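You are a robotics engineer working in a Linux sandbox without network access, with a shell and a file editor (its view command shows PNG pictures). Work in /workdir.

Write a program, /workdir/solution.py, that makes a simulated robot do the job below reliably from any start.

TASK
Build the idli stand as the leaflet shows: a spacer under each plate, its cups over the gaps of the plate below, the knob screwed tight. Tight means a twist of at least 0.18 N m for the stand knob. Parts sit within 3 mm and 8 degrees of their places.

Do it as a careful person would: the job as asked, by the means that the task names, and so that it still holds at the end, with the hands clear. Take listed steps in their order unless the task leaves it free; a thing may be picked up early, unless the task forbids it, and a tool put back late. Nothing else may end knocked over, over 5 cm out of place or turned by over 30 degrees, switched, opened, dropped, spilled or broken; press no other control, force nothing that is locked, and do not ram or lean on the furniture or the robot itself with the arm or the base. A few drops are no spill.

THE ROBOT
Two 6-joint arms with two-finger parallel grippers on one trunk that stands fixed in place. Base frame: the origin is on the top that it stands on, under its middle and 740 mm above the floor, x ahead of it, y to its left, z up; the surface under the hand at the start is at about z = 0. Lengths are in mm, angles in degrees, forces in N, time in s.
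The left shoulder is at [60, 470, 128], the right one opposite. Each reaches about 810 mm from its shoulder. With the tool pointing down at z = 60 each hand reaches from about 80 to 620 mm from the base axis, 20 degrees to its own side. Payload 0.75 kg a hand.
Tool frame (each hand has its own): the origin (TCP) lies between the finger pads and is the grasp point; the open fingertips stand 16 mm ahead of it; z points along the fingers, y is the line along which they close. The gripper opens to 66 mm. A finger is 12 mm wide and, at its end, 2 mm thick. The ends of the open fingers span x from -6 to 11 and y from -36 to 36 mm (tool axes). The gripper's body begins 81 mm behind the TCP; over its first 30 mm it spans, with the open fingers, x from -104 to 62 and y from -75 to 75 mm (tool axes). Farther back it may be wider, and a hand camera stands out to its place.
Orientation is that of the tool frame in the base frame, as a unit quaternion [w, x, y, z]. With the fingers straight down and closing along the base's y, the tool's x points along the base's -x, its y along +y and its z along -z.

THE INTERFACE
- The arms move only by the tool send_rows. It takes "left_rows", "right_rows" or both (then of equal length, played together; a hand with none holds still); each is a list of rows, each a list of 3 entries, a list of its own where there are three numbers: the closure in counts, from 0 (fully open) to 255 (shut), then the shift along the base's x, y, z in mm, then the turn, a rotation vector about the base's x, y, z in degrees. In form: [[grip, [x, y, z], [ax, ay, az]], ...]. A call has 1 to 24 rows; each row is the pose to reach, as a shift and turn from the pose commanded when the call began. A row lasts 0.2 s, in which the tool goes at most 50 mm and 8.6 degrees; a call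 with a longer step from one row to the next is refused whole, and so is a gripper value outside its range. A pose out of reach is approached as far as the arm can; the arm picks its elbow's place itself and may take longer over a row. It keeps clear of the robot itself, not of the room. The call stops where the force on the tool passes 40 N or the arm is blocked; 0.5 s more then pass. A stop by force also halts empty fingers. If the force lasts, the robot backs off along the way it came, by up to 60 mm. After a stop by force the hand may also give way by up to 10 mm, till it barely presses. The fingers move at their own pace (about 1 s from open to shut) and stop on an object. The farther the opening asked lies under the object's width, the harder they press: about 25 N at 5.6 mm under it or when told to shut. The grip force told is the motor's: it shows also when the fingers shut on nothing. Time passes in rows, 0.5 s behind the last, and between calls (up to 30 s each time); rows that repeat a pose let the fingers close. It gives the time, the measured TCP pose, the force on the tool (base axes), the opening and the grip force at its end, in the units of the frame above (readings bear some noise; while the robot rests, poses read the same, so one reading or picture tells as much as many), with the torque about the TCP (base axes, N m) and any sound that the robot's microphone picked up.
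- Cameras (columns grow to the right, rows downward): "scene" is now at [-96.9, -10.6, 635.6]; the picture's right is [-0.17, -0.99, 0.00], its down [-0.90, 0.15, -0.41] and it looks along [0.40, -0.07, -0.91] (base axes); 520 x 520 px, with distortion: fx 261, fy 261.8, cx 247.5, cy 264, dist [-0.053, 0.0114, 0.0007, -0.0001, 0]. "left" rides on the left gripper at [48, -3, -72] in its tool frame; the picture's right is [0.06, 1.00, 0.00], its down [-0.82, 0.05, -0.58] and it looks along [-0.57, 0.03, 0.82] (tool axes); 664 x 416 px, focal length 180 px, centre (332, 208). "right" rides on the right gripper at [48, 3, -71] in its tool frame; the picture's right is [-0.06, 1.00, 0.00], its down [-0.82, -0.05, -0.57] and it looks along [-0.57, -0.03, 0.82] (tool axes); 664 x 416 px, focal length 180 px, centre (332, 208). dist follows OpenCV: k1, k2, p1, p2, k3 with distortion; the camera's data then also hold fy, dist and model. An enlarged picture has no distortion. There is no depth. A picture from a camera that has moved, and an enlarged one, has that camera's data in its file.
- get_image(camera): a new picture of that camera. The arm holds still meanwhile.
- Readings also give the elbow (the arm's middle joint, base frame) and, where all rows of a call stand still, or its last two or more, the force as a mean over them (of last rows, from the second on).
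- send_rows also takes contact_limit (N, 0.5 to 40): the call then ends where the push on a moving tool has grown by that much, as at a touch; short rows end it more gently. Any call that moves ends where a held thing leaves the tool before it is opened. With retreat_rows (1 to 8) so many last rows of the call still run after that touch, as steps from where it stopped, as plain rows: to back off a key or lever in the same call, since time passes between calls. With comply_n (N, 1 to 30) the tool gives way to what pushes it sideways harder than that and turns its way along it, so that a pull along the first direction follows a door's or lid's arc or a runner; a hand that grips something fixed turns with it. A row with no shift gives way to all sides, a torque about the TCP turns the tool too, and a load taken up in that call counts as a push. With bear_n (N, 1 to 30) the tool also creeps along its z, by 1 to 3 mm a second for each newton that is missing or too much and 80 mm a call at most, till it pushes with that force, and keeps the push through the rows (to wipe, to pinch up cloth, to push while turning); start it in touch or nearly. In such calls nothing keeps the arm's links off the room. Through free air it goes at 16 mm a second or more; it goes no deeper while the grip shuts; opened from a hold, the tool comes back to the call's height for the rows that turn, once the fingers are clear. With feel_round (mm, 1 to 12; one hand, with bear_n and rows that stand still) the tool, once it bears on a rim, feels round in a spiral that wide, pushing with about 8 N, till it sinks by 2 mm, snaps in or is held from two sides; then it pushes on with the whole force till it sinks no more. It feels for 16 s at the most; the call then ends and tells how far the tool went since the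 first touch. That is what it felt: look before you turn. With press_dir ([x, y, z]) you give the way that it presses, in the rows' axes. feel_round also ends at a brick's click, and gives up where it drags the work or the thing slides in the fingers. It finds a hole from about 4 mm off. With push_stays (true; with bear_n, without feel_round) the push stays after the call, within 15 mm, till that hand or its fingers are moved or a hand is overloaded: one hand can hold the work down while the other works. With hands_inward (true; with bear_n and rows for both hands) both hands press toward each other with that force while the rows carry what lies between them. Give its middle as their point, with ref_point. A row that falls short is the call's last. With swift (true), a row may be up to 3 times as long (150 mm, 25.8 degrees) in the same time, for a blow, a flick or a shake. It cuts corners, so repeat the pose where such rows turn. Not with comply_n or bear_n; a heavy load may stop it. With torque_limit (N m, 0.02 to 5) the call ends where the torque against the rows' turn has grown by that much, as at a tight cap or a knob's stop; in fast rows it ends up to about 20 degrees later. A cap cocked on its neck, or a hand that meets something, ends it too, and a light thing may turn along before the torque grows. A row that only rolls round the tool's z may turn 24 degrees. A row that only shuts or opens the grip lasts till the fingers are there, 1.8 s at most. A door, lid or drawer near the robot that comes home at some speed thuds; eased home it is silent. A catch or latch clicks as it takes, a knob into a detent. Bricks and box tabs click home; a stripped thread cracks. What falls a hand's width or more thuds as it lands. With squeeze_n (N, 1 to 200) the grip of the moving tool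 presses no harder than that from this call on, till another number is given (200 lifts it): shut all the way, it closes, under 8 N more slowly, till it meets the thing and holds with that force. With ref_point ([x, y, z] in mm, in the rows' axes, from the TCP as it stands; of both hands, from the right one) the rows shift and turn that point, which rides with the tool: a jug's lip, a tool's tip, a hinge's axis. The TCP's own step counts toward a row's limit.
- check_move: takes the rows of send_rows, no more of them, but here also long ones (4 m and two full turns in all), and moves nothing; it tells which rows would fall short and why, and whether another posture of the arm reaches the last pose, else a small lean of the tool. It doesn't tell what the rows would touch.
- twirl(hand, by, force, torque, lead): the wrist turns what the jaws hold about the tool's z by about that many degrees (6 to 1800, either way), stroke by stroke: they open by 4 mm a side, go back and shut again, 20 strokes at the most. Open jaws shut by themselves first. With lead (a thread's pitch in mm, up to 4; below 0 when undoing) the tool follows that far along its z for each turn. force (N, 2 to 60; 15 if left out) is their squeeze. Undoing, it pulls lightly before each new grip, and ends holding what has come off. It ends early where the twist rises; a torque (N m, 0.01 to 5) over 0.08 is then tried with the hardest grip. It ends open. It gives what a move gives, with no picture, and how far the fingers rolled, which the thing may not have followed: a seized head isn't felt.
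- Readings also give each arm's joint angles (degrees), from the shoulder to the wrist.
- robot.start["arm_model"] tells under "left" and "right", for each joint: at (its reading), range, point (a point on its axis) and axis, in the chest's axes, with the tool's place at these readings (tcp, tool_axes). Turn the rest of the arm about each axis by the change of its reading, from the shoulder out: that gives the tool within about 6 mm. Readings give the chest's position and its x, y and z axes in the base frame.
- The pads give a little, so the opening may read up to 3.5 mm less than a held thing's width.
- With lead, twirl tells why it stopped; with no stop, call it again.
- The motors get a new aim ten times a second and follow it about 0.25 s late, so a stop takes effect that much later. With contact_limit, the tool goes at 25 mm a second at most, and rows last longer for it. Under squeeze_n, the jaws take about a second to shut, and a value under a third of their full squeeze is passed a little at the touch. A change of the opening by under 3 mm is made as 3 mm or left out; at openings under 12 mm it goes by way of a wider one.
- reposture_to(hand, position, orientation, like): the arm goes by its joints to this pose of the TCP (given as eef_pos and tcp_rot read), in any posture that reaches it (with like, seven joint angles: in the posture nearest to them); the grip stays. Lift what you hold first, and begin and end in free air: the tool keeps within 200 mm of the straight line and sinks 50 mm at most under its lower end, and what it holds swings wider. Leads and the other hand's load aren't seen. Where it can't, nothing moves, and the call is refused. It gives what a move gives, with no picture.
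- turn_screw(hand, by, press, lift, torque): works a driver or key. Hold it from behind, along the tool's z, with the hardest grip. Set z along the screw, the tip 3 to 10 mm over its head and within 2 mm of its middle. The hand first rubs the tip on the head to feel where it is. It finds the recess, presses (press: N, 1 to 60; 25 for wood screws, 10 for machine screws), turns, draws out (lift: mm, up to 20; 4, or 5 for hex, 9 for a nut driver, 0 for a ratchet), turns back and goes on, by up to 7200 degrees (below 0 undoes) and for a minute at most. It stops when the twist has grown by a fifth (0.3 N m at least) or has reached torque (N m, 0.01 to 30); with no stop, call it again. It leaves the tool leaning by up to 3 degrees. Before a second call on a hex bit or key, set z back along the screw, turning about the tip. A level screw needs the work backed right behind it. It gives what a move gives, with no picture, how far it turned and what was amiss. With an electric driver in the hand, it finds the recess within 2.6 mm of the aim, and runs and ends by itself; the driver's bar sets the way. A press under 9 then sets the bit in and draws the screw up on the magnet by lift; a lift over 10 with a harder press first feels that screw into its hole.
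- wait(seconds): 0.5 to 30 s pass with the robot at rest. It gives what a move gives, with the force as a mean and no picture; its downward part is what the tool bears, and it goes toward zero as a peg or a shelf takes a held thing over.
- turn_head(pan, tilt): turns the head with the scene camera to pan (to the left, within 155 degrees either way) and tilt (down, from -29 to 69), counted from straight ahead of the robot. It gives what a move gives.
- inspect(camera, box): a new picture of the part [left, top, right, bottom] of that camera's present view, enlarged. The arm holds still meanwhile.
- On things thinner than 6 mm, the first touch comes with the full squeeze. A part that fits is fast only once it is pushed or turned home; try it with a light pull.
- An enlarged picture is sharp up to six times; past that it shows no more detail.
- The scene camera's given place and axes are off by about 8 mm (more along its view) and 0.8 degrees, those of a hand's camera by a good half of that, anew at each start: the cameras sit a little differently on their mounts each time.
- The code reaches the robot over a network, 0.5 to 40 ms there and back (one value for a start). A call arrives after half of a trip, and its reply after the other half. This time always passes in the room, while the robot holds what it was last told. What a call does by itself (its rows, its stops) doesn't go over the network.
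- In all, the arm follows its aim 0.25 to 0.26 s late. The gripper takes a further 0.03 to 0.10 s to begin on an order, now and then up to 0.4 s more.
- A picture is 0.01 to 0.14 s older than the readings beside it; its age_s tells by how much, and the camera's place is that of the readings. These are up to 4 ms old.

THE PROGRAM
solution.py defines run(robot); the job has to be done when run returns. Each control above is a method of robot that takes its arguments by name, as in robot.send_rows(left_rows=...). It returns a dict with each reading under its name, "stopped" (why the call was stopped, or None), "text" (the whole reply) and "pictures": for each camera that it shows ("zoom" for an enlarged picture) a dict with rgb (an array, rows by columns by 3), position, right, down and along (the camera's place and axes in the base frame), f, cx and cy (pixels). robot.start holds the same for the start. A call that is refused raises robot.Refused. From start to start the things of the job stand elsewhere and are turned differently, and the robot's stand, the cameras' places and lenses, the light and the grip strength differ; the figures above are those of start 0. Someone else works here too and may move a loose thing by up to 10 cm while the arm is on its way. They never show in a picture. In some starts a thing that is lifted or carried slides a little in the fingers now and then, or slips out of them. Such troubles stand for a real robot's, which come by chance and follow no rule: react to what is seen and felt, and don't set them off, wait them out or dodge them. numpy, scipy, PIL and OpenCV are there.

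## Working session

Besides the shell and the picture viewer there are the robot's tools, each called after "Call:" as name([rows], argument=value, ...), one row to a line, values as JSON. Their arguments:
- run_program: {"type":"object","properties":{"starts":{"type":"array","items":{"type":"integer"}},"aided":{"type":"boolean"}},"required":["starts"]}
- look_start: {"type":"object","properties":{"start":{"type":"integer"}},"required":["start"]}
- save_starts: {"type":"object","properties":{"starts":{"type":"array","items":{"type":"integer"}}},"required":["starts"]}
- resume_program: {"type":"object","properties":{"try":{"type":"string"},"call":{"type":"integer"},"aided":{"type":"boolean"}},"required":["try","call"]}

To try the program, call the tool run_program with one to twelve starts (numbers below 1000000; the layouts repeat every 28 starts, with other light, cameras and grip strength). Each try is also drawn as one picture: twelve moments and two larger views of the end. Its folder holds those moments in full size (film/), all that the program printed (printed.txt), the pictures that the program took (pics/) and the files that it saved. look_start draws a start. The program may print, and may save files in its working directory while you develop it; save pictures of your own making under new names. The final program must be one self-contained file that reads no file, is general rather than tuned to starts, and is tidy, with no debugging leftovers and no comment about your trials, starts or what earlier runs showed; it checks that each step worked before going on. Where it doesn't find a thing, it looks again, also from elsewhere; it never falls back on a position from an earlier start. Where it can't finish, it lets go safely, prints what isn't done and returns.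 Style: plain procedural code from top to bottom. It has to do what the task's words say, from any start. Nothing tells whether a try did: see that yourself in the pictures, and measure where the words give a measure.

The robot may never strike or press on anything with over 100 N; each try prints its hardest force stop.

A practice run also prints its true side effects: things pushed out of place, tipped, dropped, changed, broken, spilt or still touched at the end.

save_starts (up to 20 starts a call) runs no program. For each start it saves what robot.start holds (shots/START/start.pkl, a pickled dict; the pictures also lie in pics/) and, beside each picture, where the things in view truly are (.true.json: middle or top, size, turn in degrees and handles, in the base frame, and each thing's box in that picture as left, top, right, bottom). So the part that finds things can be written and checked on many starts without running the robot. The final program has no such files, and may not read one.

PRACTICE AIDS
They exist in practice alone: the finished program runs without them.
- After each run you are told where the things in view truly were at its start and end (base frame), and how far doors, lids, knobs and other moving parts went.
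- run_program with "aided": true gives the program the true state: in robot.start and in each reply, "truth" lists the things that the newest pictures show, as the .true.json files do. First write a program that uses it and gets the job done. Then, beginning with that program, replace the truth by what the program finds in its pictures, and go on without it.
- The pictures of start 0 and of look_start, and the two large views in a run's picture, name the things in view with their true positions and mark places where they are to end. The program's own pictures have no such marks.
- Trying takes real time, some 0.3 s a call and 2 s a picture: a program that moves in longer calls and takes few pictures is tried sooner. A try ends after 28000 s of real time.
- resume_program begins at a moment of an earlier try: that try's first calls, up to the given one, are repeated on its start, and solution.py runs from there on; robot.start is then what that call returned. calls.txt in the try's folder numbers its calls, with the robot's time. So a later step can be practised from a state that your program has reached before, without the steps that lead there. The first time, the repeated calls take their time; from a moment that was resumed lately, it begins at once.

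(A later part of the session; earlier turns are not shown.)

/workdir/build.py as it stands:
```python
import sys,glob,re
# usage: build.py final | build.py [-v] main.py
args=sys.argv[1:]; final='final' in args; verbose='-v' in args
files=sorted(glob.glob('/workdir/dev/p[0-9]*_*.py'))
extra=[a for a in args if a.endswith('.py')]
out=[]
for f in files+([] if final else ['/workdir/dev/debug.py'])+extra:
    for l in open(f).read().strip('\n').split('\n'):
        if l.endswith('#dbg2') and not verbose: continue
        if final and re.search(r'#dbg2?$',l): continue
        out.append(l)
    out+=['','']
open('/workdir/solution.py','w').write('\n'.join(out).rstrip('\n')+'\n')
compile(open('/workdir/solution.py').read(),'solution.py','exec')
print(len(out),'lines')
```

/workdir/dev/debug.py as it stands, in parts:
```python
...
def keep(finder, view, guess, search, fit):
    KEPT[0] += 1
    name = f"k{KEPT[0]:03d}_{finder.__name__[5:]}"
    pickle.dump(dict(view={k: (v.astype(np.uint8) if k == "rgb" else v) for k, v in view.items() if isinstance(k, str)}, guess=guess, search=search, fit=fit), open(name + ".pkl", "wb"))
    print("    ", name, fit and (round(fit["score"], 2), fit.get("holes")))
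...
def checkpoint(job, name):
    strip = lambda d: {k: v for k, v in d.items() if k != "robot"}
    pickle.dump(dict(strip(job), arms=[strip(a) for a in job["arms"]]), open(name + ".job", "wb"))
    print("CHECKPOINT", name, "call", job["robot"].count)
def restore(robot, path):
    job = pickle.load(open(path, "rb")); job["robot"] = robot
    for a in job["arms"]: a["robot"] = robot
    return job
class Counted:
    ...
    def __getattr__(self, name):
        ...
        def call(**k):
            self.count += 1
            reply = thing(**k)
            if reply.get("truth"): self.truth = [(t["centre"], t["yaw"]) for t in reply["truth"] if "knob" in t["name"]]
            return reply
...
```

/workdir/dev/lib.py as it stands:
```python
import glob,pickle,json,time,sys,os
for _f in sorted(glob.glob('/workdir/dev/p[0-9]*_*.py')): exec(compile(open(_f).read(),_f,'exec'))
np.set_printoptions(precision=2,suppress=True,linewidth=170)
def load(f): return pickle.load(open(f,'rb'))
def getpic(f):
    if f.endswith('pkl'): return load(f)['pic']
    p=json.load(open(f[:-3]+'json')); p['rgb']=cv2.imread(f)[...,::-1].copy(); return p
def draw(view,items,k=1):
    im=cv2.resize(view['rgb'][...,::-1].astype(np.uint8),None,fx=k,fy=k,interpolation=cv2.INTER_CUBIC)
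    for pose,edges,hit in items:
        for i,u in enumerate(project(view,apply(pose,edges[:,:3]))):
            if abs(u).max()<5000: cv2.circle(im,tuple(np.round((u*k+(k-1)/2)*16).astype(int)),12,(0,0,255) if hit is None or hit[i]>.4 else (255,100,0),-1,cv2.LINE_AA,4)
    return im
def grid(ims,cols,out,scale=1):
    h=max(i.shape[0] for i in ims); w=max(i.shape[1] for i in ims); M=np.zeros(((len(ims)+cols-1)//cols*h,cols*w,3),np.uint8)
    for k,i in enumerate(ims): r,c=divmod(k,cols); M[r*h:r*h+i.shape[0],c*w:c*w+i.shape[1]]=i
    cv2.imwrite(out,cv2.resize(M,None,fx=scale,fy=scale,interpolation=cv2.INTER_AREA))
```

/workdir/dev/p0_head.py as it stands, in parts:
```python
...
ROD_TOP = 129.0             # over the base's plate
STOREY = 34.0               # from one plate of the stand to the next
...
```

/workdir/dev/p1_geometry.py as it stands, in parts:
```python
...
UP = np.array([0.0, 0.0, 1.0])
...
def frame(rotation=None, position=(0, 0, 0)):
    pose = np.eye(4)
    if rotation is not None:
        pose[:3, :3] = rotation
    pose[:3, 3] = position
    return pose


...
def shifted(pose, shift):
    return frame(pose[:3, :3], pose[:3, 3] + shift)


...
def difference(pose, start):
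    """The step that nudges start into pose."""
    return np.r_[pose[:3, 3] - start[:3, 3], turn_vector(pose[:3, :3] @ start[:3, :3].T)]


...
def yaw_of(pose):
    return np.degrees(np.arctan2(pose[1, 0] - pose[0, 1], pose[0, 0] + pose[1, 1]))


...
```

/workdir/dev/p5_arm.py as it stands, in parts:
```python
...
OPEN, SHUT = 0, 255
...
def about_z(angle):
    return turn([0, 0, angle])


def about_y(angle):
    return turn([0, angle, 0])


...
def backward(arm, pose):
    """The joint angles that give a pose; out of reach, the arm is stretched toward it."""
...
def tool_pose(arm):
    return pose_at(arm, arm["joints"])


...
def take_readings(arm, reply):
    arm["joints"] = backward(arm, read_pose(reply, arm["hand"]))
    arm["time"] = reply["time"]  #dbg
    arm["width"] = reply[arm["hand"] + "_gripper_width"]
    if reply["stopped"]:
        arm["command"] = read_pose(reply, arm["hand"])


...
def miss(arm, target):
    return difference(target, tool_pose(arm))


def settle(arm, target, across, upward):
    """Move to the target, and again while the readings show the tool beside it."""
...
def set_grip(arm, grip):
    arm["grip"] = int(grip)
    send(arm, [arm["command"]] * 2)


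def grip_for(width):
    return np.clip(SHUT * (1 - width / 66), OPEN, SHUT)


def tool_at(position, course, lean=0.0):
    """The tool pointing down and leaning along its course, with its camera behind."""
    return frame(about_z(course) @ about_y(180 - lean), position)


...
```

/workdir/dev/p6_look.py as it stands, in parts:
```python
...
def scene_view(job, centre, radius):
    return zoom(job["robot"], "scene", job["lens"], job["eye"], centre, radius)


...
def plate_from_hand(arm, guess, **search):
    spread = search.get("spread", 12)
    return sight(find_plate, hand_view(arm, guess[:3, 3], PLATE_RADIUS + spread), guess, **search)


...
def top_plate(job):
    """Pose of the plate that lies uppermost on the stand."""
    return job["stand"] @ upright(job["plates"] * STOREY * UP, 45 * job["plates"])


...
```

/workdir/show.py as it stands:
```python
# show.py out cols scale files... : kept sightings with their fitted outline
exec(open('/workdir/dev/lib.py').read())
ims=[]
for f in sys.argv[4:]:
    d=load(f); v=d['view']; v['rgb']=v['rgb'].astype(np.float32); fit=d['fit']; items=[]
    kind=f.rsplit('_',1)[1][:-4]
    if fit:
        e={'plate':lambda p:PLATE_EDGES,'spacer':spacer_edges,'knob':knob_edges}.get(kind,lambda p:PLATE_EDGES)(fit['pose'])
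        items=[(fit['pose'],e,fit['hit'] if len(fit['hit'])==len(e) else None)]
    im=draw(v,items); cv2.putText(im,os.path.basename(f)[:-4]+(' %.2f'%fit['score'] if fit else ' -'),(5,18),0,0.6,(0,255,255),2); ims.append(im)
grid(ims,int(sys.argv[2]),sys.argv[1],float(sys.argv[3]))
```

Call:
resume_program(try="012_start12", call=216, aided=true)

```text
start 12: the program ran to its end; ended at 377 s after 71 calls; force stops 0; side effects: none; picture: runs/014_start12/film.png
truly, at the start (base frame, mm): idli stand base middle [206.0, 31.0, 79.0], turned -86.0 degrees; spacer middle [358.0, 101.0, 8.0], turned -10.0 degrees; idli plate middle [61.0, 258.0, 13.0], turned 80.0 degrees; spacer middle [377.0, 179.0, 8.0], turned 42.0 degrees; idli plate middle [110.0, -276.0, 13.0], turned -101.0 degrees; spacer middle [318.0, 263.0, 8.0], turned 117.0 degrees; idli plate middle [429.0, -153.0, 13.0], turned -115.0 degrees; stand knob middle [234.0, 238.0, 17.0], turned -37.0 degrees; leaflet middle [513.0, 237.0, 133.0], turned -91.0 degrees
truly, at the end (base frame, mm): idli stand base middle [198.0, 39.0, 79.0], turned 85.0 degrees; idli plate middle [197.0, 39.0, 65.0], turned -153.0 degrees; idli plate middle [198.0, 39.0, 133.0], turned 26.0 degrees; idli plate middle [197.0, 40.0, 99.0], turned 72.0 degrees; stand knob middle [198.0, 39.0, 162.0], turned 107.0 degrees; leaflet middle [513.0, 237.0, 133.0], turned -91.0 degrees
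002_plate (0.46, 7)
    stand [-1.6  3.3 -0.7] 25.6 0.88 7 tcp-axis [ 0.9  0.3 26.6] [([205.0, 34.0, 169.0], -83.0)]
    grip 30.1 [ 0.7 -0.2 -0.3 -0.1 -0.   0.1]
2 turn 259 -> 129.6 lead [-0.11 -1.43 -0.58 -0.17 -0.15  0.5 ] [0.14, -0.05, 0.08] [0.6, -1.3, -0.9] [-2.8  3.2 -2.1] None 281.4 None
     k003_plate (0.51, 8)
    stand [-3.   4.  -0.8] 31.9 0.86 8 tcp-axis [ 0.4 -0.7 25.4] [([204.0, 35.0, 168.0], 18.0)]
    grip 30.4 [-0.1  0.1  1.  -0.1 -0.  -0. ]
3 turn 259 -> 129.5 lead [-0.07 -1.46 -0.67 -0.04  0.06  0.58] [0.31, -0.07, 0.06] [1.1, -2.0, 0.0] [-3.   4.  -4.2] None 291.4 None
     k004_plate (0.44, 6)
    stand [-4.4  4.1 -0.7] 23.4 0.99 6 tcp-axis [ 0.4  0.8 23.6] [([203.0, 36.0, 167.0], 120.0)]
    grip 30.1 [ 0.3 -0.8  1.2 -0.2  0.   0.2]
4 turn 259 -> 129.6 lead [-0.15 -0.95 -0.64  0.09 -0.2   0.41] [0.02, 0.03, 0.07] [-0.6, 1.4, -0.3] [-6.1  4.4 -5.8] None 301.6 None
     k005_plate (0.49, 7)
    stand [-7.2  5.5 -0.8] -11.5 0.67 7 tcp-axis [ 1.1 -1.  21.8] [([201.0, 37.0, 166.0], -139.0)]
    grip 30.4 [-0.4 -0.1  0.   0.   0.1 -0. ]
5 turn 259 -> 129.5 lead [-0.02 -1.44 -0.65 -0.11 -0.18  0.59] [0.09, 0.06, 0.08] [-0.6, -0.4, 0.5] [-6.6  6.5 -5. ] None 311.8 None
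     k006_plate (0.56, 9)
    stand [-6.9  7.9 -1.1] -33.8 0.64 9 tcp-axis [ 0.2 -1.6 23.1] [([200.0, 38.0, 166.0], -38.0)]
    grip 30.1 [ 0.2 -0.5  0.   0.   0.1 -0. ]
6 turn 259 -> 129.6 lead [ 0.05 -1.48 -0.61 -0.02 -0.16  0.51] [0.45, 0.01, 0.03] [-0.2, -1.9, -0.5] [-8.   8.3 -5.9] None 321.7 None
     k007_plate (0.43, 8)
    stand [-8.3  9.1 -1.3] -41.6 0.84 8 tcp-axis [ 0.3 -0.4 22.6] [([199.0, 40.0, 165.0], 63.0)]
    grip 30.1 [-0.3 -0.7  0.3 -0.1  0.  -0. ]
7 turn 259 -> 129.7 lead [ 0.06 -1.49 -0.6   0.05 -0.25  0.46] [0.03, 0.0, 0.02] [-0.8, -0.7, -0.8] [-8.5 10.1 -6.9] None 331.9 None
     k008_plate None
    grip 30.1 [-0.3  0.3 -0.7 -0.4  0.1 -0.1]
8 turn 259 -> 129.6 lead [-0.29 -0.7  -0.72 -0.1   0.11  0.66] [-0.25, 0.03, 0.06] [0.7, 2.3, -0.7] [-4.7  7.4 -7.4] None 343.0 None
     k009_plate None
    grip 30.1 [-0.9 -0.   1.1 -0.2  0.2  0.1]
9 turn 259 -> 129.8 lead [-0.12 -1.52 -0.53 -0.2  -0.28  0.37] [0.01, 0.02, 0.01] [1.0, -0.6, 0.1] [-9.8  9.7 -8.9] None 353.2 None
     k010_plate None
    grip 30.1 [-0.   0.3 -1.6  0.4 -0.1 -0.4]
10 turn 259 -> 129.8 lead [ 0.18 -0.95 -1.02 -0.04 -0.18  0.45] [0.18, -0.07, 0.05] [-1.1, 2.0, -0.2] [-7.6  8.3 -6. ] None 363.3 None
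     k011_plate None
    grip 30.1 [ 0.1 -0.3 -0.1 -0.3  0.2  0.4]
     k012_spacer None
```

```bash
cd /workdir && cat runs/014_start12/printed.txt; python3 show.py /tmp/a.png 4 0.6 runs/014_start12/k0*.pkl
```

```text
0 turn 128 -> 129.6 lead [-0.09 -1.05 -0.38  0.06 -0.07  0.45] [-0.09, 0.06, 0.05] [0.6, -0.2, 0.3] [ 0.3  0.9 -0.2] None 261.1 None
     k001_plate (0.54, 8)
    stand [-0.3  2.8 -0.7] -8.6 0.7 8 tcp-axis [ 0.5 -0.4 26.4] [([207.0, 33.0, 169.0], 176.0)]
    grip 30.1 [ 0.1 -0.2 -0.1 -0.1 -0.   0.1]
1 turn 259 -> 129.4 lead [-0.07 -1.36 -0.71  0.08 -0.16  0.62] [0.16, 0.04, 0.04] [0.0, -1.2, 0.5] [-1.2  3.  -1.3] None 271.2 None
     k002_plate (0.46, 7)
    stand [-1.6  3.3 -0.7] 25.6 0.88 7 tcp-axis [ 0.9  0.3 26.6] [([205.0, 34.0, 169.0], -83.0)]
    grip 30.1 [ 0.7 -0.2 -0.3 -0.1 -0.   0.1]
2 turn 259 -> 129.6 lead [-0.11 -1.43 -0.58 -0.17 -0.15  0.5 ] [0.14, -0.05, 0.08] [0.6, -1.3, -0.9] [-2.8  3.2 -2.1] None 281.4 None
     k003_plate (0.51, 8)
    stand [-3.   4.  -0.8] 31.9 0.86 8 tcp-axis [ 0.4 -0.7 25.4] [([204.0, 35.0, 168.0], 18.0)]
    grip 30.4 [-0.1  0.1  1.  -0.1 -0.  -0. ]
3 turn 259 -> 129.5 lead [-0.07 -1.46 -0.67 -0.04  0.06  0.58] [0.31, -0.07, 0.06] [1.1, -2.0, 0.0] [-3.   4.  -4.2] None 291.4 None
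     k004_plate (0.44, 6)
    stand [-4.4  4.1 -0.7] 23.4 0.99 6 tcp-axis [ 0.4  0.8 23.6] [([203.0, 36.0, 167.0], 120.0)]
    grip 30.1 [ 0.3 -0.8  1.2 -0.2  0.   0.2]
4 turn 259 -> 129.6 lead [-0.15 -0.95 -0.64  0.09 -0.2   0.41] [0.02, 0.03, 0.07] [-0.6, 1.4, -0.3] [-6.1  4.4 -5.8] None 301.6 None
     k005_plate (0.49, 7)
    stand [-7.2  5.5 -0.8] -11.5 0.67 7 tcp-axis [ 1.1 -1.  21.8] [([201.0, 37.0, 166.0], -139.0)]
    grip 30.4 [-0.4 -0.1  0.   0.   0.1 -0. ]
5 turn 259 -> 129.5 lead [-0.02 -1.44 -0.65 -0.11 -0.18  0.59] [0.09, 0.06, 0.08] [-0.6, -0.4, 0.5] [-6.6  6.5 -5. ] None 311.8 None
     k006_plate (0.56, 9)
    stand [-6.9  7.9 -1.1] -33.8 0.64 9 tcp-axis [ 0.2 -1.6 23.1] [([200.0, 38.0, 166.0], -38.0)]
    grip 30.1 [ 0.2 -0.5  0.   0.   0.1 -0. ]
6 turn 259 -> 129.6 lead [ 0.05 -1.48 -0.61 -0.02 -0.16  0.51] [0.45, 0.01, 0.03] [-0.2, -1.9, -0.5] [-8.   8.3 -5.9] None 321.7 None
     k007_plate (0.43, 8)
    stand [-8.3  9.1 -1.3] -41.6 0.84 8 tcp-axis [ 0.3 -0.4 22.6] [([199.0, 40.0, 165.0], 63.0)]
    grip 30.1 [-0.3 -0.7  0.3 -0.1  0.  -0. ]
7 turn 259 -> 129.7 lead [ 0.06 -1.49 -0.6   0.05 -0.25  0.46] [0.03, 0.0, 0.02] [-0.8, -0.7, -0.8] [-8.5 10.1 -6.9] None 331.9 None
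     k008_plate None
    grip 30.1 [-0.3  0.3 -0.7 -0.4  0.1 -0.1]
8 turn 259 -> 129.6 lead [-0.29 -0.7  -0.72 -0.1   0.11  0.66] [-0.25, 0.03, 0.06] [0.7, 2.3, -0.7] [-4.7  7.4 -7.4] None 343.0 None
     k009_plate None
    grip 30.1 [-0.9 -0.   1.1 -0.2  0.2  0.1]
9 turn 259 -> 129.8 lead [-0.12 -1.52 -0.53 -0.2  -0.28  0.37] [0.01, 0.02, 0.01] [1.0, -0.6, 0.1] [-9.8  9.7 -8.9] None 353.2 None
     k010_plate None
    grip 30.1 [-0.   0.3 -1.6  0.4 -0.1 -0.4]
10 turn 259 -> 129.8 lead [ 0.18 -0.95 -1.02 -0.04 -0.18  0.45] [0.18, -0.07, 0.05] [-1.1, 2.0, -0.2] [-7.6  8.3 -6. ] None 363.3 None
     k011_plate None
    grip 30.1 [ 0.1 -0.3 -0.1 -0.3  0.2  0.4]
     k012_spacer None
```

View /tmp/a.png

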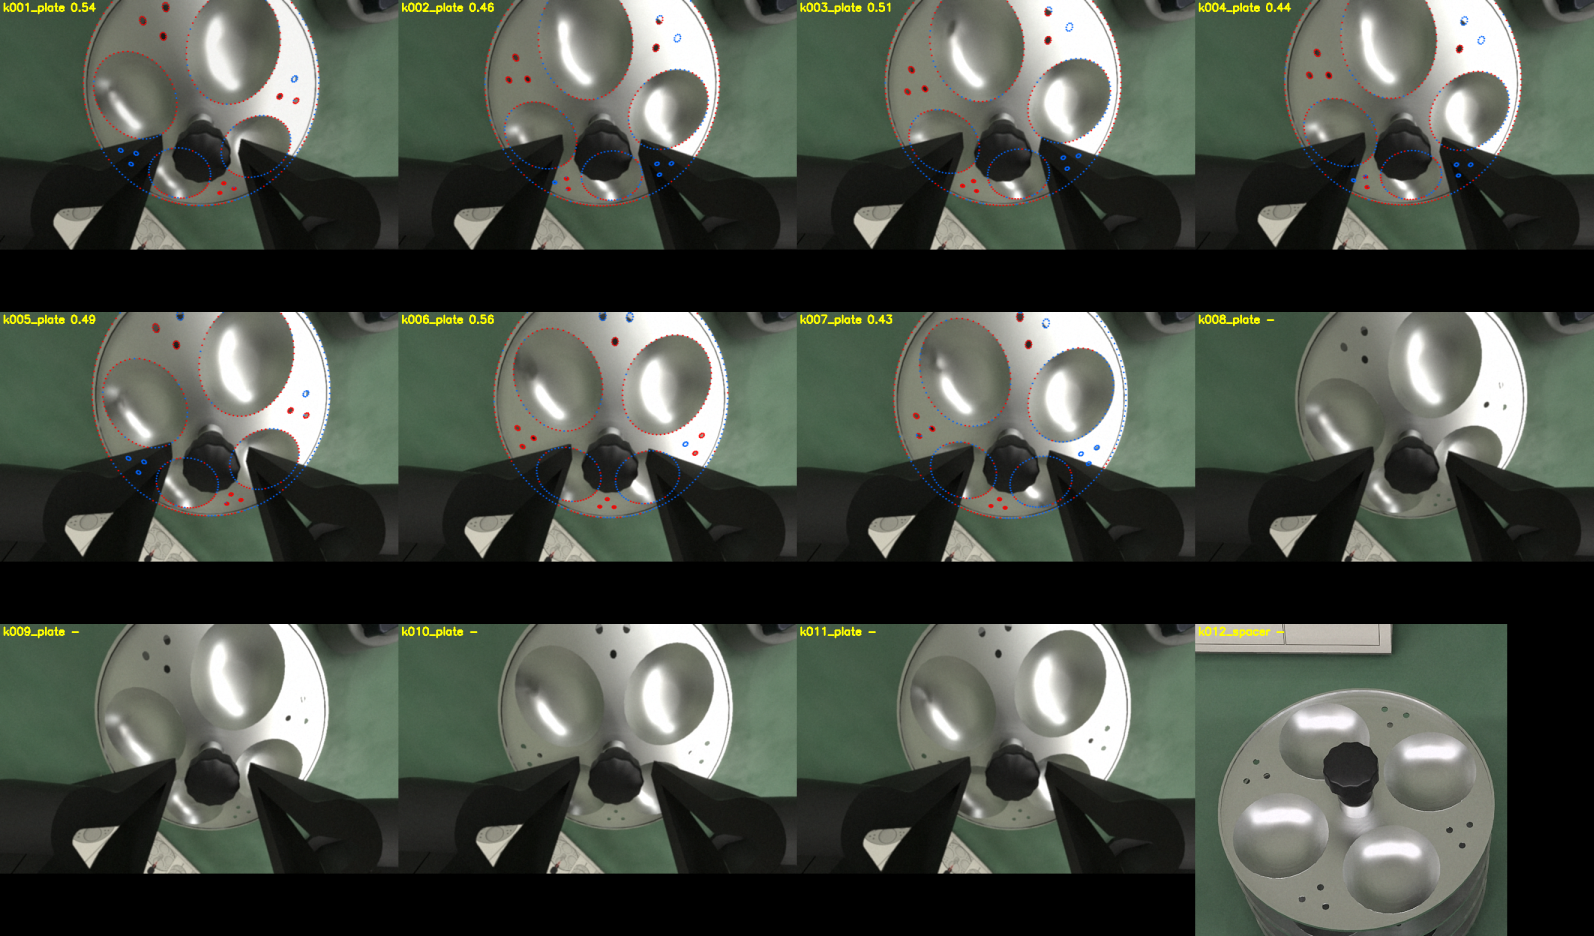

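View /workdir/runs/014_start12/film.png

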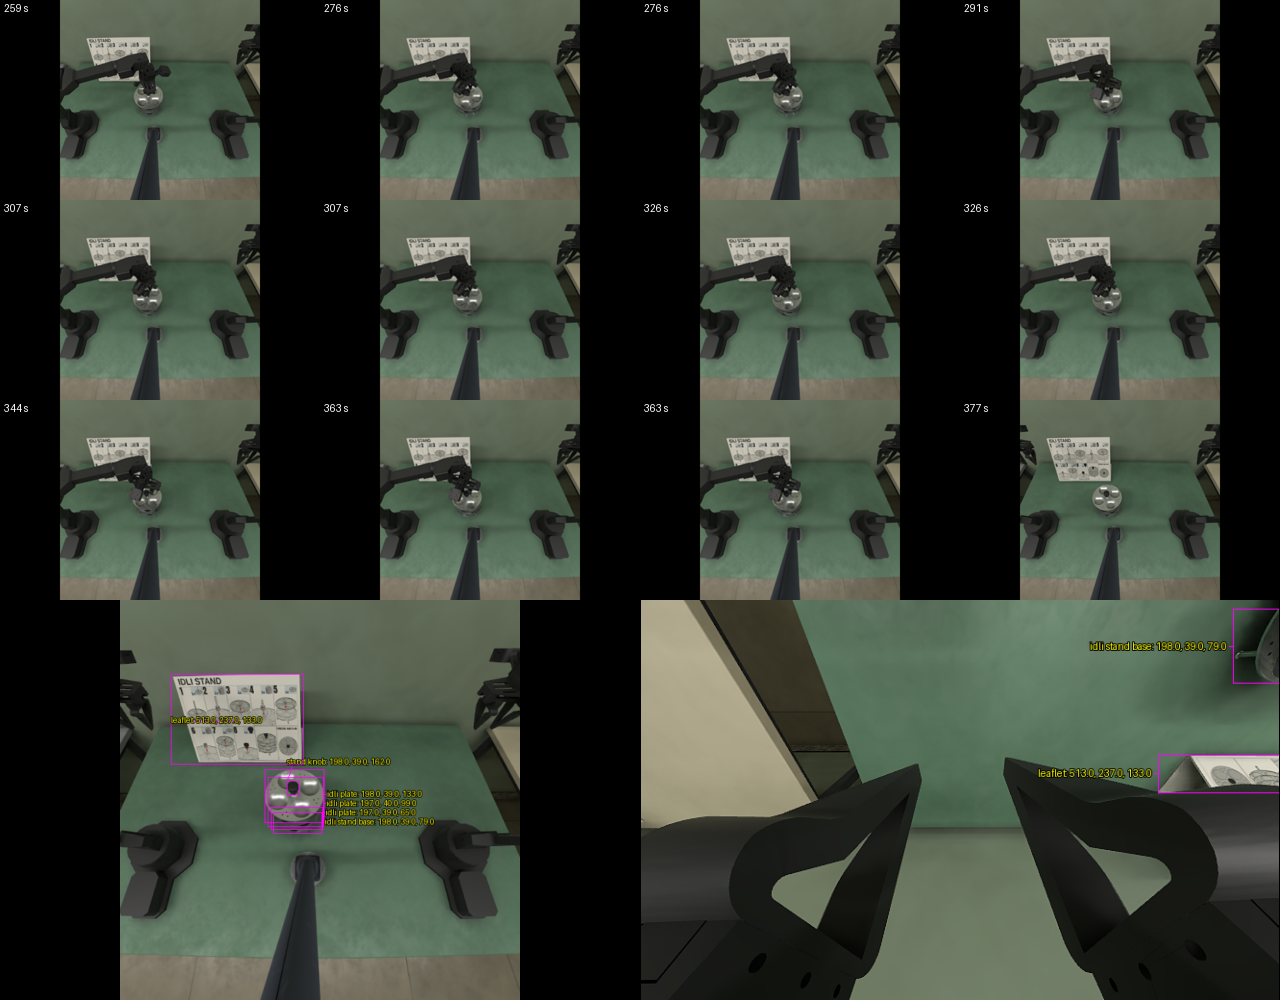

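```bash
cd /workdir && ls runs/011_start12 | head -20; ls runs/014_start12 runs/014_start12/film | head -60; grep -i -n "stand " runs/011_start12/printed.txt | tail -12; ls pics start0 start0/pics; cat runs/014_start12/calls.txt | tail -8
```

```text
calls.txt
film
film.png
k001_plate.pkl
k002_plate.pkl
k003_plate.pkl
k004_plate.pkl
k005_plate.pkl
k006_plate.pkl
k007_plate.pkl
k008_plate.pkl
k009_plate.pkl
k010_plate.pkl
k011_plate.pkl
k012_plate.pkl
k013_plate.pkl
k014_plate.pkl
k015_plate.pkl
k016_plate.pkl
k017_plate.pkl
runs/014_start12:
calls.txt
film
film.png
k001_plate.pkl
k002_plate.pkl
k003_plate.pkl
k004_plate.pkl
k005_plate.pkl
k006_plate.pkl
k007_plate.pkl
k008_plate.pkl
k009_plate.pkl
k010_plate.pkl
k011_plate.pkl
k012_spacer.pkl
pics
printed.txt
solution.py

runs/014_start12/film:
00_259s.png
01_276s.png
02_276s.png
03_291s.png
04_307s.png
05_307s.png
06_326s.png
07_326s.png
08_344s.png
09_363s.png
10_363s.png
11_377s.png
48:  stand [202.   41.5  30.3] 4.3 0.03 12 0.81
59:  stand [202.4  41.7  29.8] 4.3 0.07 12 0.79
69:  stand [202.5  42.8  64.3] 49.5 0.06 12 0.76
86:  stand [203.   42.9  63.9] 49.5 0.05 12 0.78
97:  stand [202.9  42.9  63.9] 49.5 0.03 12 0.78
107:  stand [203.   42.9  98.3] 4.6 0.01 12 0.78
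124:  stand [203.   42.9  98.2] 4.6 0.05 12 0.78
135:  stand [203.   42.9  98.3] 4.6 0.02 12 0.79
145:  stand [202.5  43.2 132.4] 49.3 0.06 12 0.77
pics:
a.png
b.png
c.png
g0.png
g1.png
g2.png
g3.png
g4.png
g5.png
g6.png
r2.png
r3.png
r4.png

start0:
pics

start0/pics:
000_left.json
000_left.png
000_right.json
000_right.png
000_scene.json
000_scene.png
280 367.7 s send_rows
281 367.7 s inspect
282 368.9 s send_rows
283 370.2 s send_rows
284 371.5 s send_rows
285 372.6 s send_rows
286 376.7 s send_rows
287 376.7 s inspect
```

```bash
cd /workdir && ls runs/00*/ | head -60; python3 - <<'E'
from PIL import Image
im=Image.open('runs/014_start12/film/11_377s.png'); print(im.size)
E
```

```text
runs/002_start0/:
calls.txt
film
film.png
pics
printed.txt
solution.py

runs/003_start0/:
calls.txt
film
film.png
pics
printed.txt
solution.py

runs/004_start0/:
calls.txt
film
film.png
pics
printed.txt
solution.py

runs/005_start0/:
a.pkl
az.pkl
b.pkl
bz.pkl
c.pkl
calls.txt
cz.pkl
d.pkl
dz.pkl
e.pkl
ez.pkl
f.pkl
film
film.png
fz.pkl
g.pkl
gz.pkl
h.pkl
hz.pkl
i.pkl
iz.pkl
j.pkl
jz.pkl
k.pkl
kz.pkl
l.pkl
pics
printed.txt
solution.py

runs/006_start0/:
calls.txt
film
film.png
info.pkl
(640, 400)
```

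```bash
cd /workdir && python3 - <<'E'
s=open('dev/debug.py').read()
s=s.replace('''self.truth = [(t["centre"], t["yaw"]) for t in reply["truth"] if "knob" in t["name"]]''','''self.truth = [(t["name"][-5:], t["centre"] if "plate" not in t["name"] else t["centre"][2], t["yaw"], t["tilt"]) for t in reply["truth"] if "leaf" not in t["name"] and "spacer" not in t["name"]]''')
open('dev/debug.py','w').write(s)
E
cat > dev/x3.py <<'E'
def roll(arm, angle, pace=22, **options):
    count = int(np.ceil(abs(angle) / pace))
    start = arm["command"]
    rows = [[arm["grip"], [0, 0, 0], (start[:3, 2] * angle * min(k, count) / count).tolist()] for k in range(1, count + 3)]
    reply = arm["robot"].send_rows(**{arm["hand"] + "_rows": rows}, **options)
    arm["command"] = start @ frame(about_z(angle))
    take_readings(arm, reply)
    return reply

def raw(arm, dz):
    reply = arm["robot"].send_rows(**{arm["hand"] + "_rows": [[arm["grip"], [0, 0, dz], [0, 0, 0]]] * 3})
    arm["command"] = shifted(arm["command"], dz * UP)
    take_readings(arm, reply)
    return reply

def run(robot):
    robot = Counted(robot)
    job = restore(robot, "/workdir/runs/012_start12/knob.job")
    arm = job["arms"][0]; h = "left"
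    left, right = job["leaflet"]
    for s in (0.25, 0.75):
        keep(find_spacer, scene_view(job, left + s * (right - left) + [30, 0, 70], 110), np.eye(4), {}, None)
    axis = tool_pose(arm)[:3, 3].copy()
    for k in range(10):
        r = raw(arm, -3)
        fit = plate_from_hand(arm, top_plate(job), spread=8, yaw_spread=8, depth=0.03)
        print(k, "lead", (backward(arm, arm["command"]) - arm["joints"]).round(2), r[h + "_moment"], r[h + "_mean force"], (tool_pose(arm)[:3, 3] - axis).round(1), r["stopped"],
              fit and difference(fit["place"], top_plate(job)).round(1), robot.truth)
        if r["stopped"] or abs(r[h + "_force"][2]) > 20: break
E
python3 build.py dev/x3.py
```

```text
1292 lines
```

Call:
resume_program(try="012_start12", call=216, aided=true)

```text
start 12: the program ran to its end; ended at 270 s after 20 calls; force stops 0; side effects: idli knob is still touched; picture: runs/015_start12/film.png
truly, at the start (base frame, mm): idli stand base middle [206.0, 31.0, 79.0], turned -86.0 degrees; spacer middle [358.0, 101.0, 8.0], turned -10.0 degrees; idli plate middle [61.0, 258.0, 13.0], turned 80.0 degrees; spacer middle [377.0, 179.0, 8.0], turned 42.0 degrees; idli plate middle [110.0, -276.0, 13.0], turned -101.0 degrees; spacer middle [318.0, 263.0, 8.0], turned 117.0 degrees; idli plate middle [429.0, -153.0, 13.0], turned -115.0 degrees; stand knob middle [234.0, 238.0, 17.0], turned -37.0 degrees; leaflet middle [513.0, 237.0, 133.0], turned -91.0 degrees
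truly, at the end (base frame, mm): idli stand base middle [207.0, 31.0, 79.0], turned -86.0 degrees; idli plate middle [208.0, 32.0, 65.0], turned 49.0 degrees; idli plate middle [207.0, 32.0, 133.0], turned -131.0 degrees; idli plate middle [208.0, 31.0, 99.0], turned -85.0 degrees; stand knob middle [207.0, 31.0, 170.0], turned -57.0 degrees; leaflet middle [513.0, 237.0, 133.0], turned -91.0 degrees
-0.2] [(' base', [207.0, 31.0, 79.0], -86.0, 0), ('plate', 65.0, 49.0, 0), ('plate', 133.0, -131.0, 0), ('plate', 99.0, -85.0, 0), (' knob', [207.0, 31.0, 170.0], -56.0, 0)]
     k005_plate (0.54, 9)
2 lead [-0.09 -0.37  0.32  0.18 -0.36  0.07] [0.09, 0.14, 0.02] [0.43, -1.87, 9.36] [ 0.1  0.1 -0. ] None [ 0.8  0.8 -0.9 -0.1 -0.2 -0.1] [(' base', [207.0, 31.0, 79.0], -86.0, 0), ('plate', 65.0, 49.0, 0), ('plate', 133.0, -131.0, 0), ('plate', 99.0, -85.0, 0), (' knob', [207.0, 31.0, 170.0], -57.0, 0)]
     k006_plate (0.53, 9)
3 lead [-0.12 -0.09  0.48  0.24 -0.48 -0.07] [0.12, 0.13, -0.02] [0.15, -0.78, 10.94] [0.1 0.2 0. ] None [ 0.7  0.8 -0.8 -0.1 -0.2 -0.2] [(' base', [207.0, 31.0, 79.0], -86.0, 0), ('plate', 65.0, 49.0, 0), ('plate', 133.0, -131.0, 0), ('plate', 99.0, -85.0, 0), (' knob', [207.0, 31.0, 170.0], -57.0, 0)]
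     k007_plate (0.54, 9)
4 lead [-0.11  0.26  0.5   0.22 -0.43  0.02] [0.08, 0.16, 0.0] [-0.09, -0.51, 13.03] [ 0.1  0.3 -0. ] None [ 0.8  0.8 -0.8 -0.2 -0.2 -0.1] [(' base', [207.0, 31.0, 79.0], -86.0, 0), ('plate', 65.0, 49.0, 0), ('plate', 133.0, -131.0, 0), ('plate', 99.0, -85.0, 0), (' knob', [207.0, 31.0, 170.0], -57.0, 0)]
     k008_plate (0.51, 9)
5 lead [-0.15  0.66  0.44  0.31 -0.29 -0.03] [0.11, 0.13, 0.05] [-0.1, 0.41, 15.01] [ 0.1  0.4 -0.1] None [ 0.8  0.9 -0.9 -0.1 -0.1  0. ] [(' base', [207.0, 31.0, 79.0], -86.0, 0), ('plate', 65.0, 49.0, 0), ('plate', 133.0, -131.0, 0), ('plate', 99.0, -85.0, 0), (' knob', [207.0, 31.0, 170.0], -57.0, 0)]
     k009_plate (0.54, 9)
6 lead [-0.12  1.    0.48  0.3  -0.26 -0.17] [0.12, 0.15, 0.03] [-0.6, 1.05, 16.72] [-0.1  0.3 -0.1] None [ 0.6  0.6 -1.  -0.2 -0.2 -0.2] [(' base', [207.0, 31.0, 79.0], -86.0, 0), ('plate', 65.0, 49.0, 0), ('plate', 133.0, -131.0, 0), ('plate', 99.0, -85.0, 0), (' knob', [207.0, 31.0, 170.0], -57.0, 0)]
     k010_plate (0.53, 9)
7 lead [-0.06  1.17  0.8   0.16 -0.57 -0.06] [0.14, 0.18, 0.02] [-0.85, 2.13, 19.55] [-0.1  0.3 -0.1] None [ 0.7  0.6 -0.9  0.  -0.2 -0.1] [(' base', [207.0, 31.0, 79.0], -86.0, 0), ('plate', 65.0, 49.0, 0), ('plate', 133.0, -131.0, 0), ('plate', 99.0, -85.0, 0), (' knob', [207.0, 31.0, 170.0], -57.0, 0)]
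     k011_plate (0.56, 10)
8 lead [-0.08  1.36  1.08  0.19 -0.87 -0.16] [0.15, 0.21, 0.0] [-1.22, 2.99, 21.89] [-0.1  0.4 -0.1] None [ 0.7  0.7 -0.9 -0.1 -0.2 -0.2] [(' base', [207.0, 31.0, 79.0], -86.0, 0), ('plate', 65.0, 49.0, 0), ('plate', 133.0, -131.0, 0), ('plate', 99.0, -85.0, 0), (' knob', [207.0, 31.0, 170.0], -57.0, 0)]
```

```bash
cd /workdir && cut -c1-130 runs/015_start12/printed.txt | head -8; python3 show.py /tmp/a.png 2 1.5 runs/015_start12/k00[12]*.pkl
```

```text
     k001_spacer None
     k002_spacer None
     k003_plate (0.55, 9)
0 lead [-0.11 -0.93  0.06  0.24 -0.2  -0.02] [0.03, 0.22, 0.01] [1.38, -3.03, 5.12] [ 0.1 -0.1  0.1] None [ 0.7  0.7 -0.8 -0.1 -0.
     k004_plate (0.51, 9)
1 lead [-0.09 -0.72  0.29  0.2  -0.4  -0.02] [0.05, 0.14, 0.04] [1.1, -2.52, 7.23] [ 0.1 -0.   0. ] None [ 0.7  0.9 -0.9 -0.1 -0.3
     k005_plate (0.54, 9)
2 lead [-0.09 -0.37  0.32  0.18 -0.36  0.07] [0.09, 0.14, 0.02] [0.43, -1.87, 9.36] [ 0.1  0.1 -0. ] None [ 0.8  0.8 -0.9 -0.1 -0.
```

View /tmp/a.png

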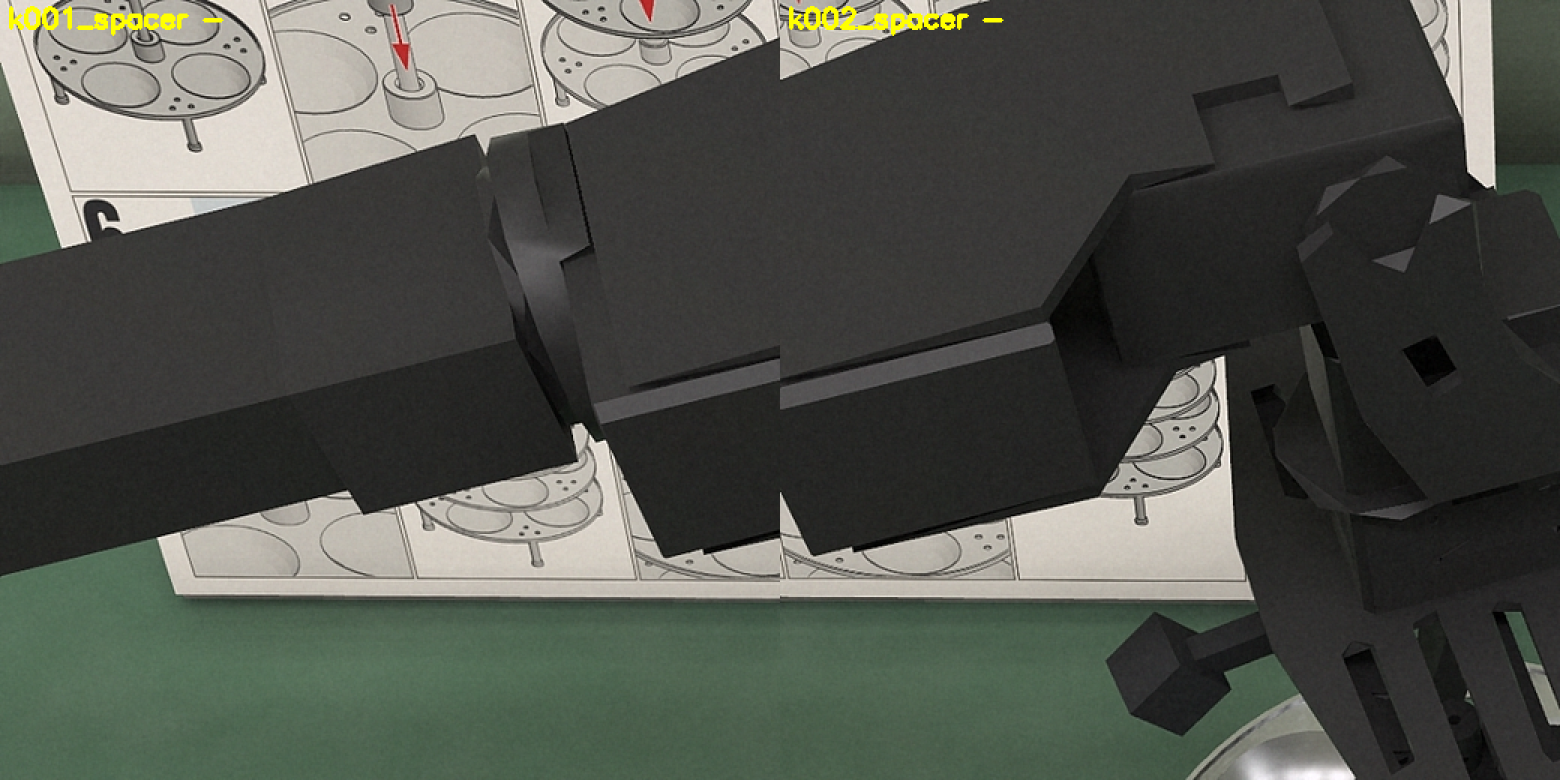

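```bash
cd /workdir && cat > dev/x3.py <<'E'
def roll(arm, angle, pace=22, **options):
    count = int(np.ceil(abs(angle) / pace))
    start = arm["command"]
    rows = [[arm["grip"], [0, 0, 0], (start[:3, 2] * angle * min(k, count) / count).tolist()] for k in range(1, count + 3)]
    reply = arm["robot"].send_rows(**{arm["hand"] + "_rows": rows}, **options)
    arm["command"] = start @ frame(about_z(angle))
    take_readings(arm, reply)
    return reply

def raw(arm, dz):
    reply = arm["robot"].send_rows(**{arm["hand"] + "_rows": [[arm["grip"], [0, 0, dz], [0, 0, 0]]] * 2})
    arm["command"] = shifted(arm["command"], dz * UP)
    take_readings(arm, reply)
    return reply

def report(job, arm, r, tag):
    h = arm["hand"]
    fit = plate_from_hand(arm, top_plate(job), spread=10, yaw_spread=44, depth=0.03)
    print(tag, "roll", arm["joints"][5].round(1), "lead", (backward(arm, arm["command"]) - arm["joints"]).round(2), r[h + "_moment"], r[h + "_force"], r["stopped"], r["time"], [l for l in r["text"].split("\n") if "sound" in l or "hear" in l],
          "\n      ", fit and difference(fit["place"], top_plate(job)).round(1), job["robot"].truth)
    return fit

def run(robot):
    robot = Counted(robot)
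    job = restore(robot, "/workdir/runs/012_start12/knob.job")
    arm = job["arms"][0]; h = "left"
    for k in range(8):
        raw(arm, -16)
        r = roll(arm, 130 - arm["joints"][5], torque_limit=0.3)
        report(job, arm, r, k)
        raw(arm, 16)
        set_grip(arm, grip_for(46))
        r = roll(arm, -130 - arm["joints"][5])
        fit = report(job, arm, r, "  back")
        if fit: tip = fit["place"][:3, 3] + (ROD_TOP - 3 * STOREY) * UP
        print("   tcp-tip", (tool_pose(arm)[:3, 3] - tip).round(1))
        target = tool_at(tip + (26 - 0.7 * k) * UP, yaw_of(tool_pose(arm) @ frame(about_y(180))))
        settle(arm, target, 0.7, 1.5)
        set_grip(arm, SHUT)
        print("    grip", arm["width"], miss(arm, target).round(1))
    checkpoint(job, "nearly")
    raw(arm, -16)
    for k in range(3):
        r = roll(arm, min(86, 130 - arm["joints"][5]), 4, torque_limit=0.1)
        report(job, arm, r, "slow")
        if r["stopped"]: break
    checkpoint(job, "touch")
E
python3 build.py dev/x3.py
```

```text
1310 lines
```

Call:
resume_program(try="012_start12", call=216, aided=true)

```text
start 12: the program ran to its end; ended at 377 s after 84 calls; force stops 0; side effects: idli knob is still touched; picture: runs/016_start12/film.png
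truly, at the start (base frame, mm): idli stand base middle [206.0, 31.0, 79.0], turned -86.0 degrees; spacer middle [358.0, 101.0, 8.0], turned -10.0 degrees; idli plate middle [61.0, 258.0, 13.0], turned 80.0 degrees; spacer middle [377.0, 179.0, 8.0], turned 42.0 degrees; idli plate middle [110.0, -276.0, 13.0], turned -101.0 degrees; spacer middle [318.0, 263.0, 8.0], turned 117.0 degrees; idli plate middle [429.0, -153.0, 13.0], turned -115.0 degrees; stand knob middle [234.0, 238.0, 17.0], turned -37.0 degrees; leaflet middle [513.0, 237.0, 133.0], turned -91.0 degrees
truly, at the end (base frame, mm): idli stand base middle [203.0, 45.0, 79.0], turned -89.0 degrees; idli plate middle [203.0, 45.0, 65.0], turned 47.0 degrees; idli plate middle [203.0, 45.0, 133.0], turned -134.0 degrees; idli plate middle [203.0, 45.0, 99.0], turned -88.0 degrees; stand knob middle [203.0, 45.0, 162.0], turned -64.0 degrees; leaflet middle [513.0, 237.0, 133.0], turned -91.0 degrees
0.1  0.6 -4. ] [(' base', [202.0, 44.0, 79.0], -90.0, 0), ('plate', 65.0, 46.0, 0), ('plate', 133.0, -135.0, 0), ('plate', 99.0, -89.0, 0), (' knob', [202.0, 44.0, 164.0], 67.0, 0)]
     k014_plate None
  back roll -129.0 lead [-0.19 -0.39 -0.97 -0.07  0.23 -0.55] [0.01, 0.0, -0.01] [0.2, 1.7, 0.9] None 344.2 [] 
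       None [(' base', [200.0, 46.0, 79.0], -88.0, 0), ('plate', 65.0, 48.0, 0), ('plate', 133.0, -133.0, 0), ('plate', 99.0, -87.0, 0), (' knob', [200.0, 46.0, 164.0], 67.0, 0)]
   tcp-tip [-1.7  1.7 17.1]
    grip 30.1 [ 0.3  0.  -0.3 -0.1 -0.3 -0.3]
     k015_plate (0.58, 10)
7 roll 129.4 lead [ 0.    0.33 -0.17  0.35 -0.22  0.56] [-0.06, 0.18, 0.07] [-1.4, 3.4, 12.1] None 350.9 [] 
       [-4.6 11.8 -0.9  0.1  0.5 -2.1] [(' base', [203.0, 43.0, 79.0], -88.0, 0), ('plate', 65.0, 48.0, 0), ('plate', 133.0, -133.0, 0), ('plate', 99.0, -87.0, 0), (' knob', [203.0, 43.0, 163.0], 170.0, 0)]
     k016_plate (0.52, 7)
  back roll -129.1 lead [ 0.06 -0.68 -0.66 -0.03 -0.03 -0.64] [0.02, 0.05, -0.03] [0.5, -0.4, -0.6] None 356.5 [] 
       [-4.5 14.8 -0.8  0.7  0.  -2.6] [(' base', [203.0, 45.0, 79.0], -89.0, 0), ('plate', 65.0, 47.0, 0), ('plate', 133.0, -133.0, 0), ('plate', 99.0, -88.0, 0), (' knob', [203.0, 45.0, 163.0], 169.0, 0)]
   tcp-tip [ 0.9 -1.6 25.6]
    grip 30.1 [-0.1 -0.1  0.7 -0.2  0.2  0.1]
CHECKPOINT nearly call 77
     k017_plate (0.45, 6)
slow roll -43.8 lead [-0.35  0.72  0.2   0.03  0.02  0.51] [-0.34, 0.11, 0.04] [0.1, 2.9, 12.3] None 365.9 [] 
       [-3.9 14.3 -0.8  0.  -0.1 -2.3] [(' base', [203.0, 45.0, 79.0], -89.0, 0), ('plate', 65.0, 47.0, 0), ('plate', 133.0, -133.0, 0), ('plate', 99.0, -88.0, 0), (' knob', [203.0, 45.0, 163.0], 84.0, 0)]
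     k018_plate (0.45, 6)
slow roll 42.6 lead [-0.41  0.52  0.3   0.37 -0.1   0.16] [0.02, 0.36, 0.06] [0.1, 1.2, 11.4] None 371.5 [] 
       [-4.3 13.7 -0.9 -0.2  0.1 -2.5] [(' base', [203.0, 45.0, 79.0], -89.0, 0), ('plate', 65.0, 47.0, 0), ('plate', 133.0, -133.0, 0), ('plate', 99.0, -88.0, 0), (' knob', [203.0, 45.0, 162.0], -2.0, 0)]
     k019_plate (0.53, 9)
slow roll 104.4 lead [0. 0. 0. 0. 0. 0.] [0.03, -0.03, -0.2] [0.0, -0.3, 0.7] stopped in row 17 (left hand): the torque grew by the amount asked; the commanded pose is now the measured one 376.8 [] 
       [-4.6 13.6 -1.1 -0.   0.4 -3.6] [(' base', [203.0, 45.0, 79.0], -89.0, 0), ('plate', 65.0, 47.0, 0), ('plate', 133.0, -134.0, 0), ('plate', 99.0, -88.0, 0), (' knob', [203.0, 45.0, 162.0], -64.0, 0)]
CHECKPOINT touch call 84
```

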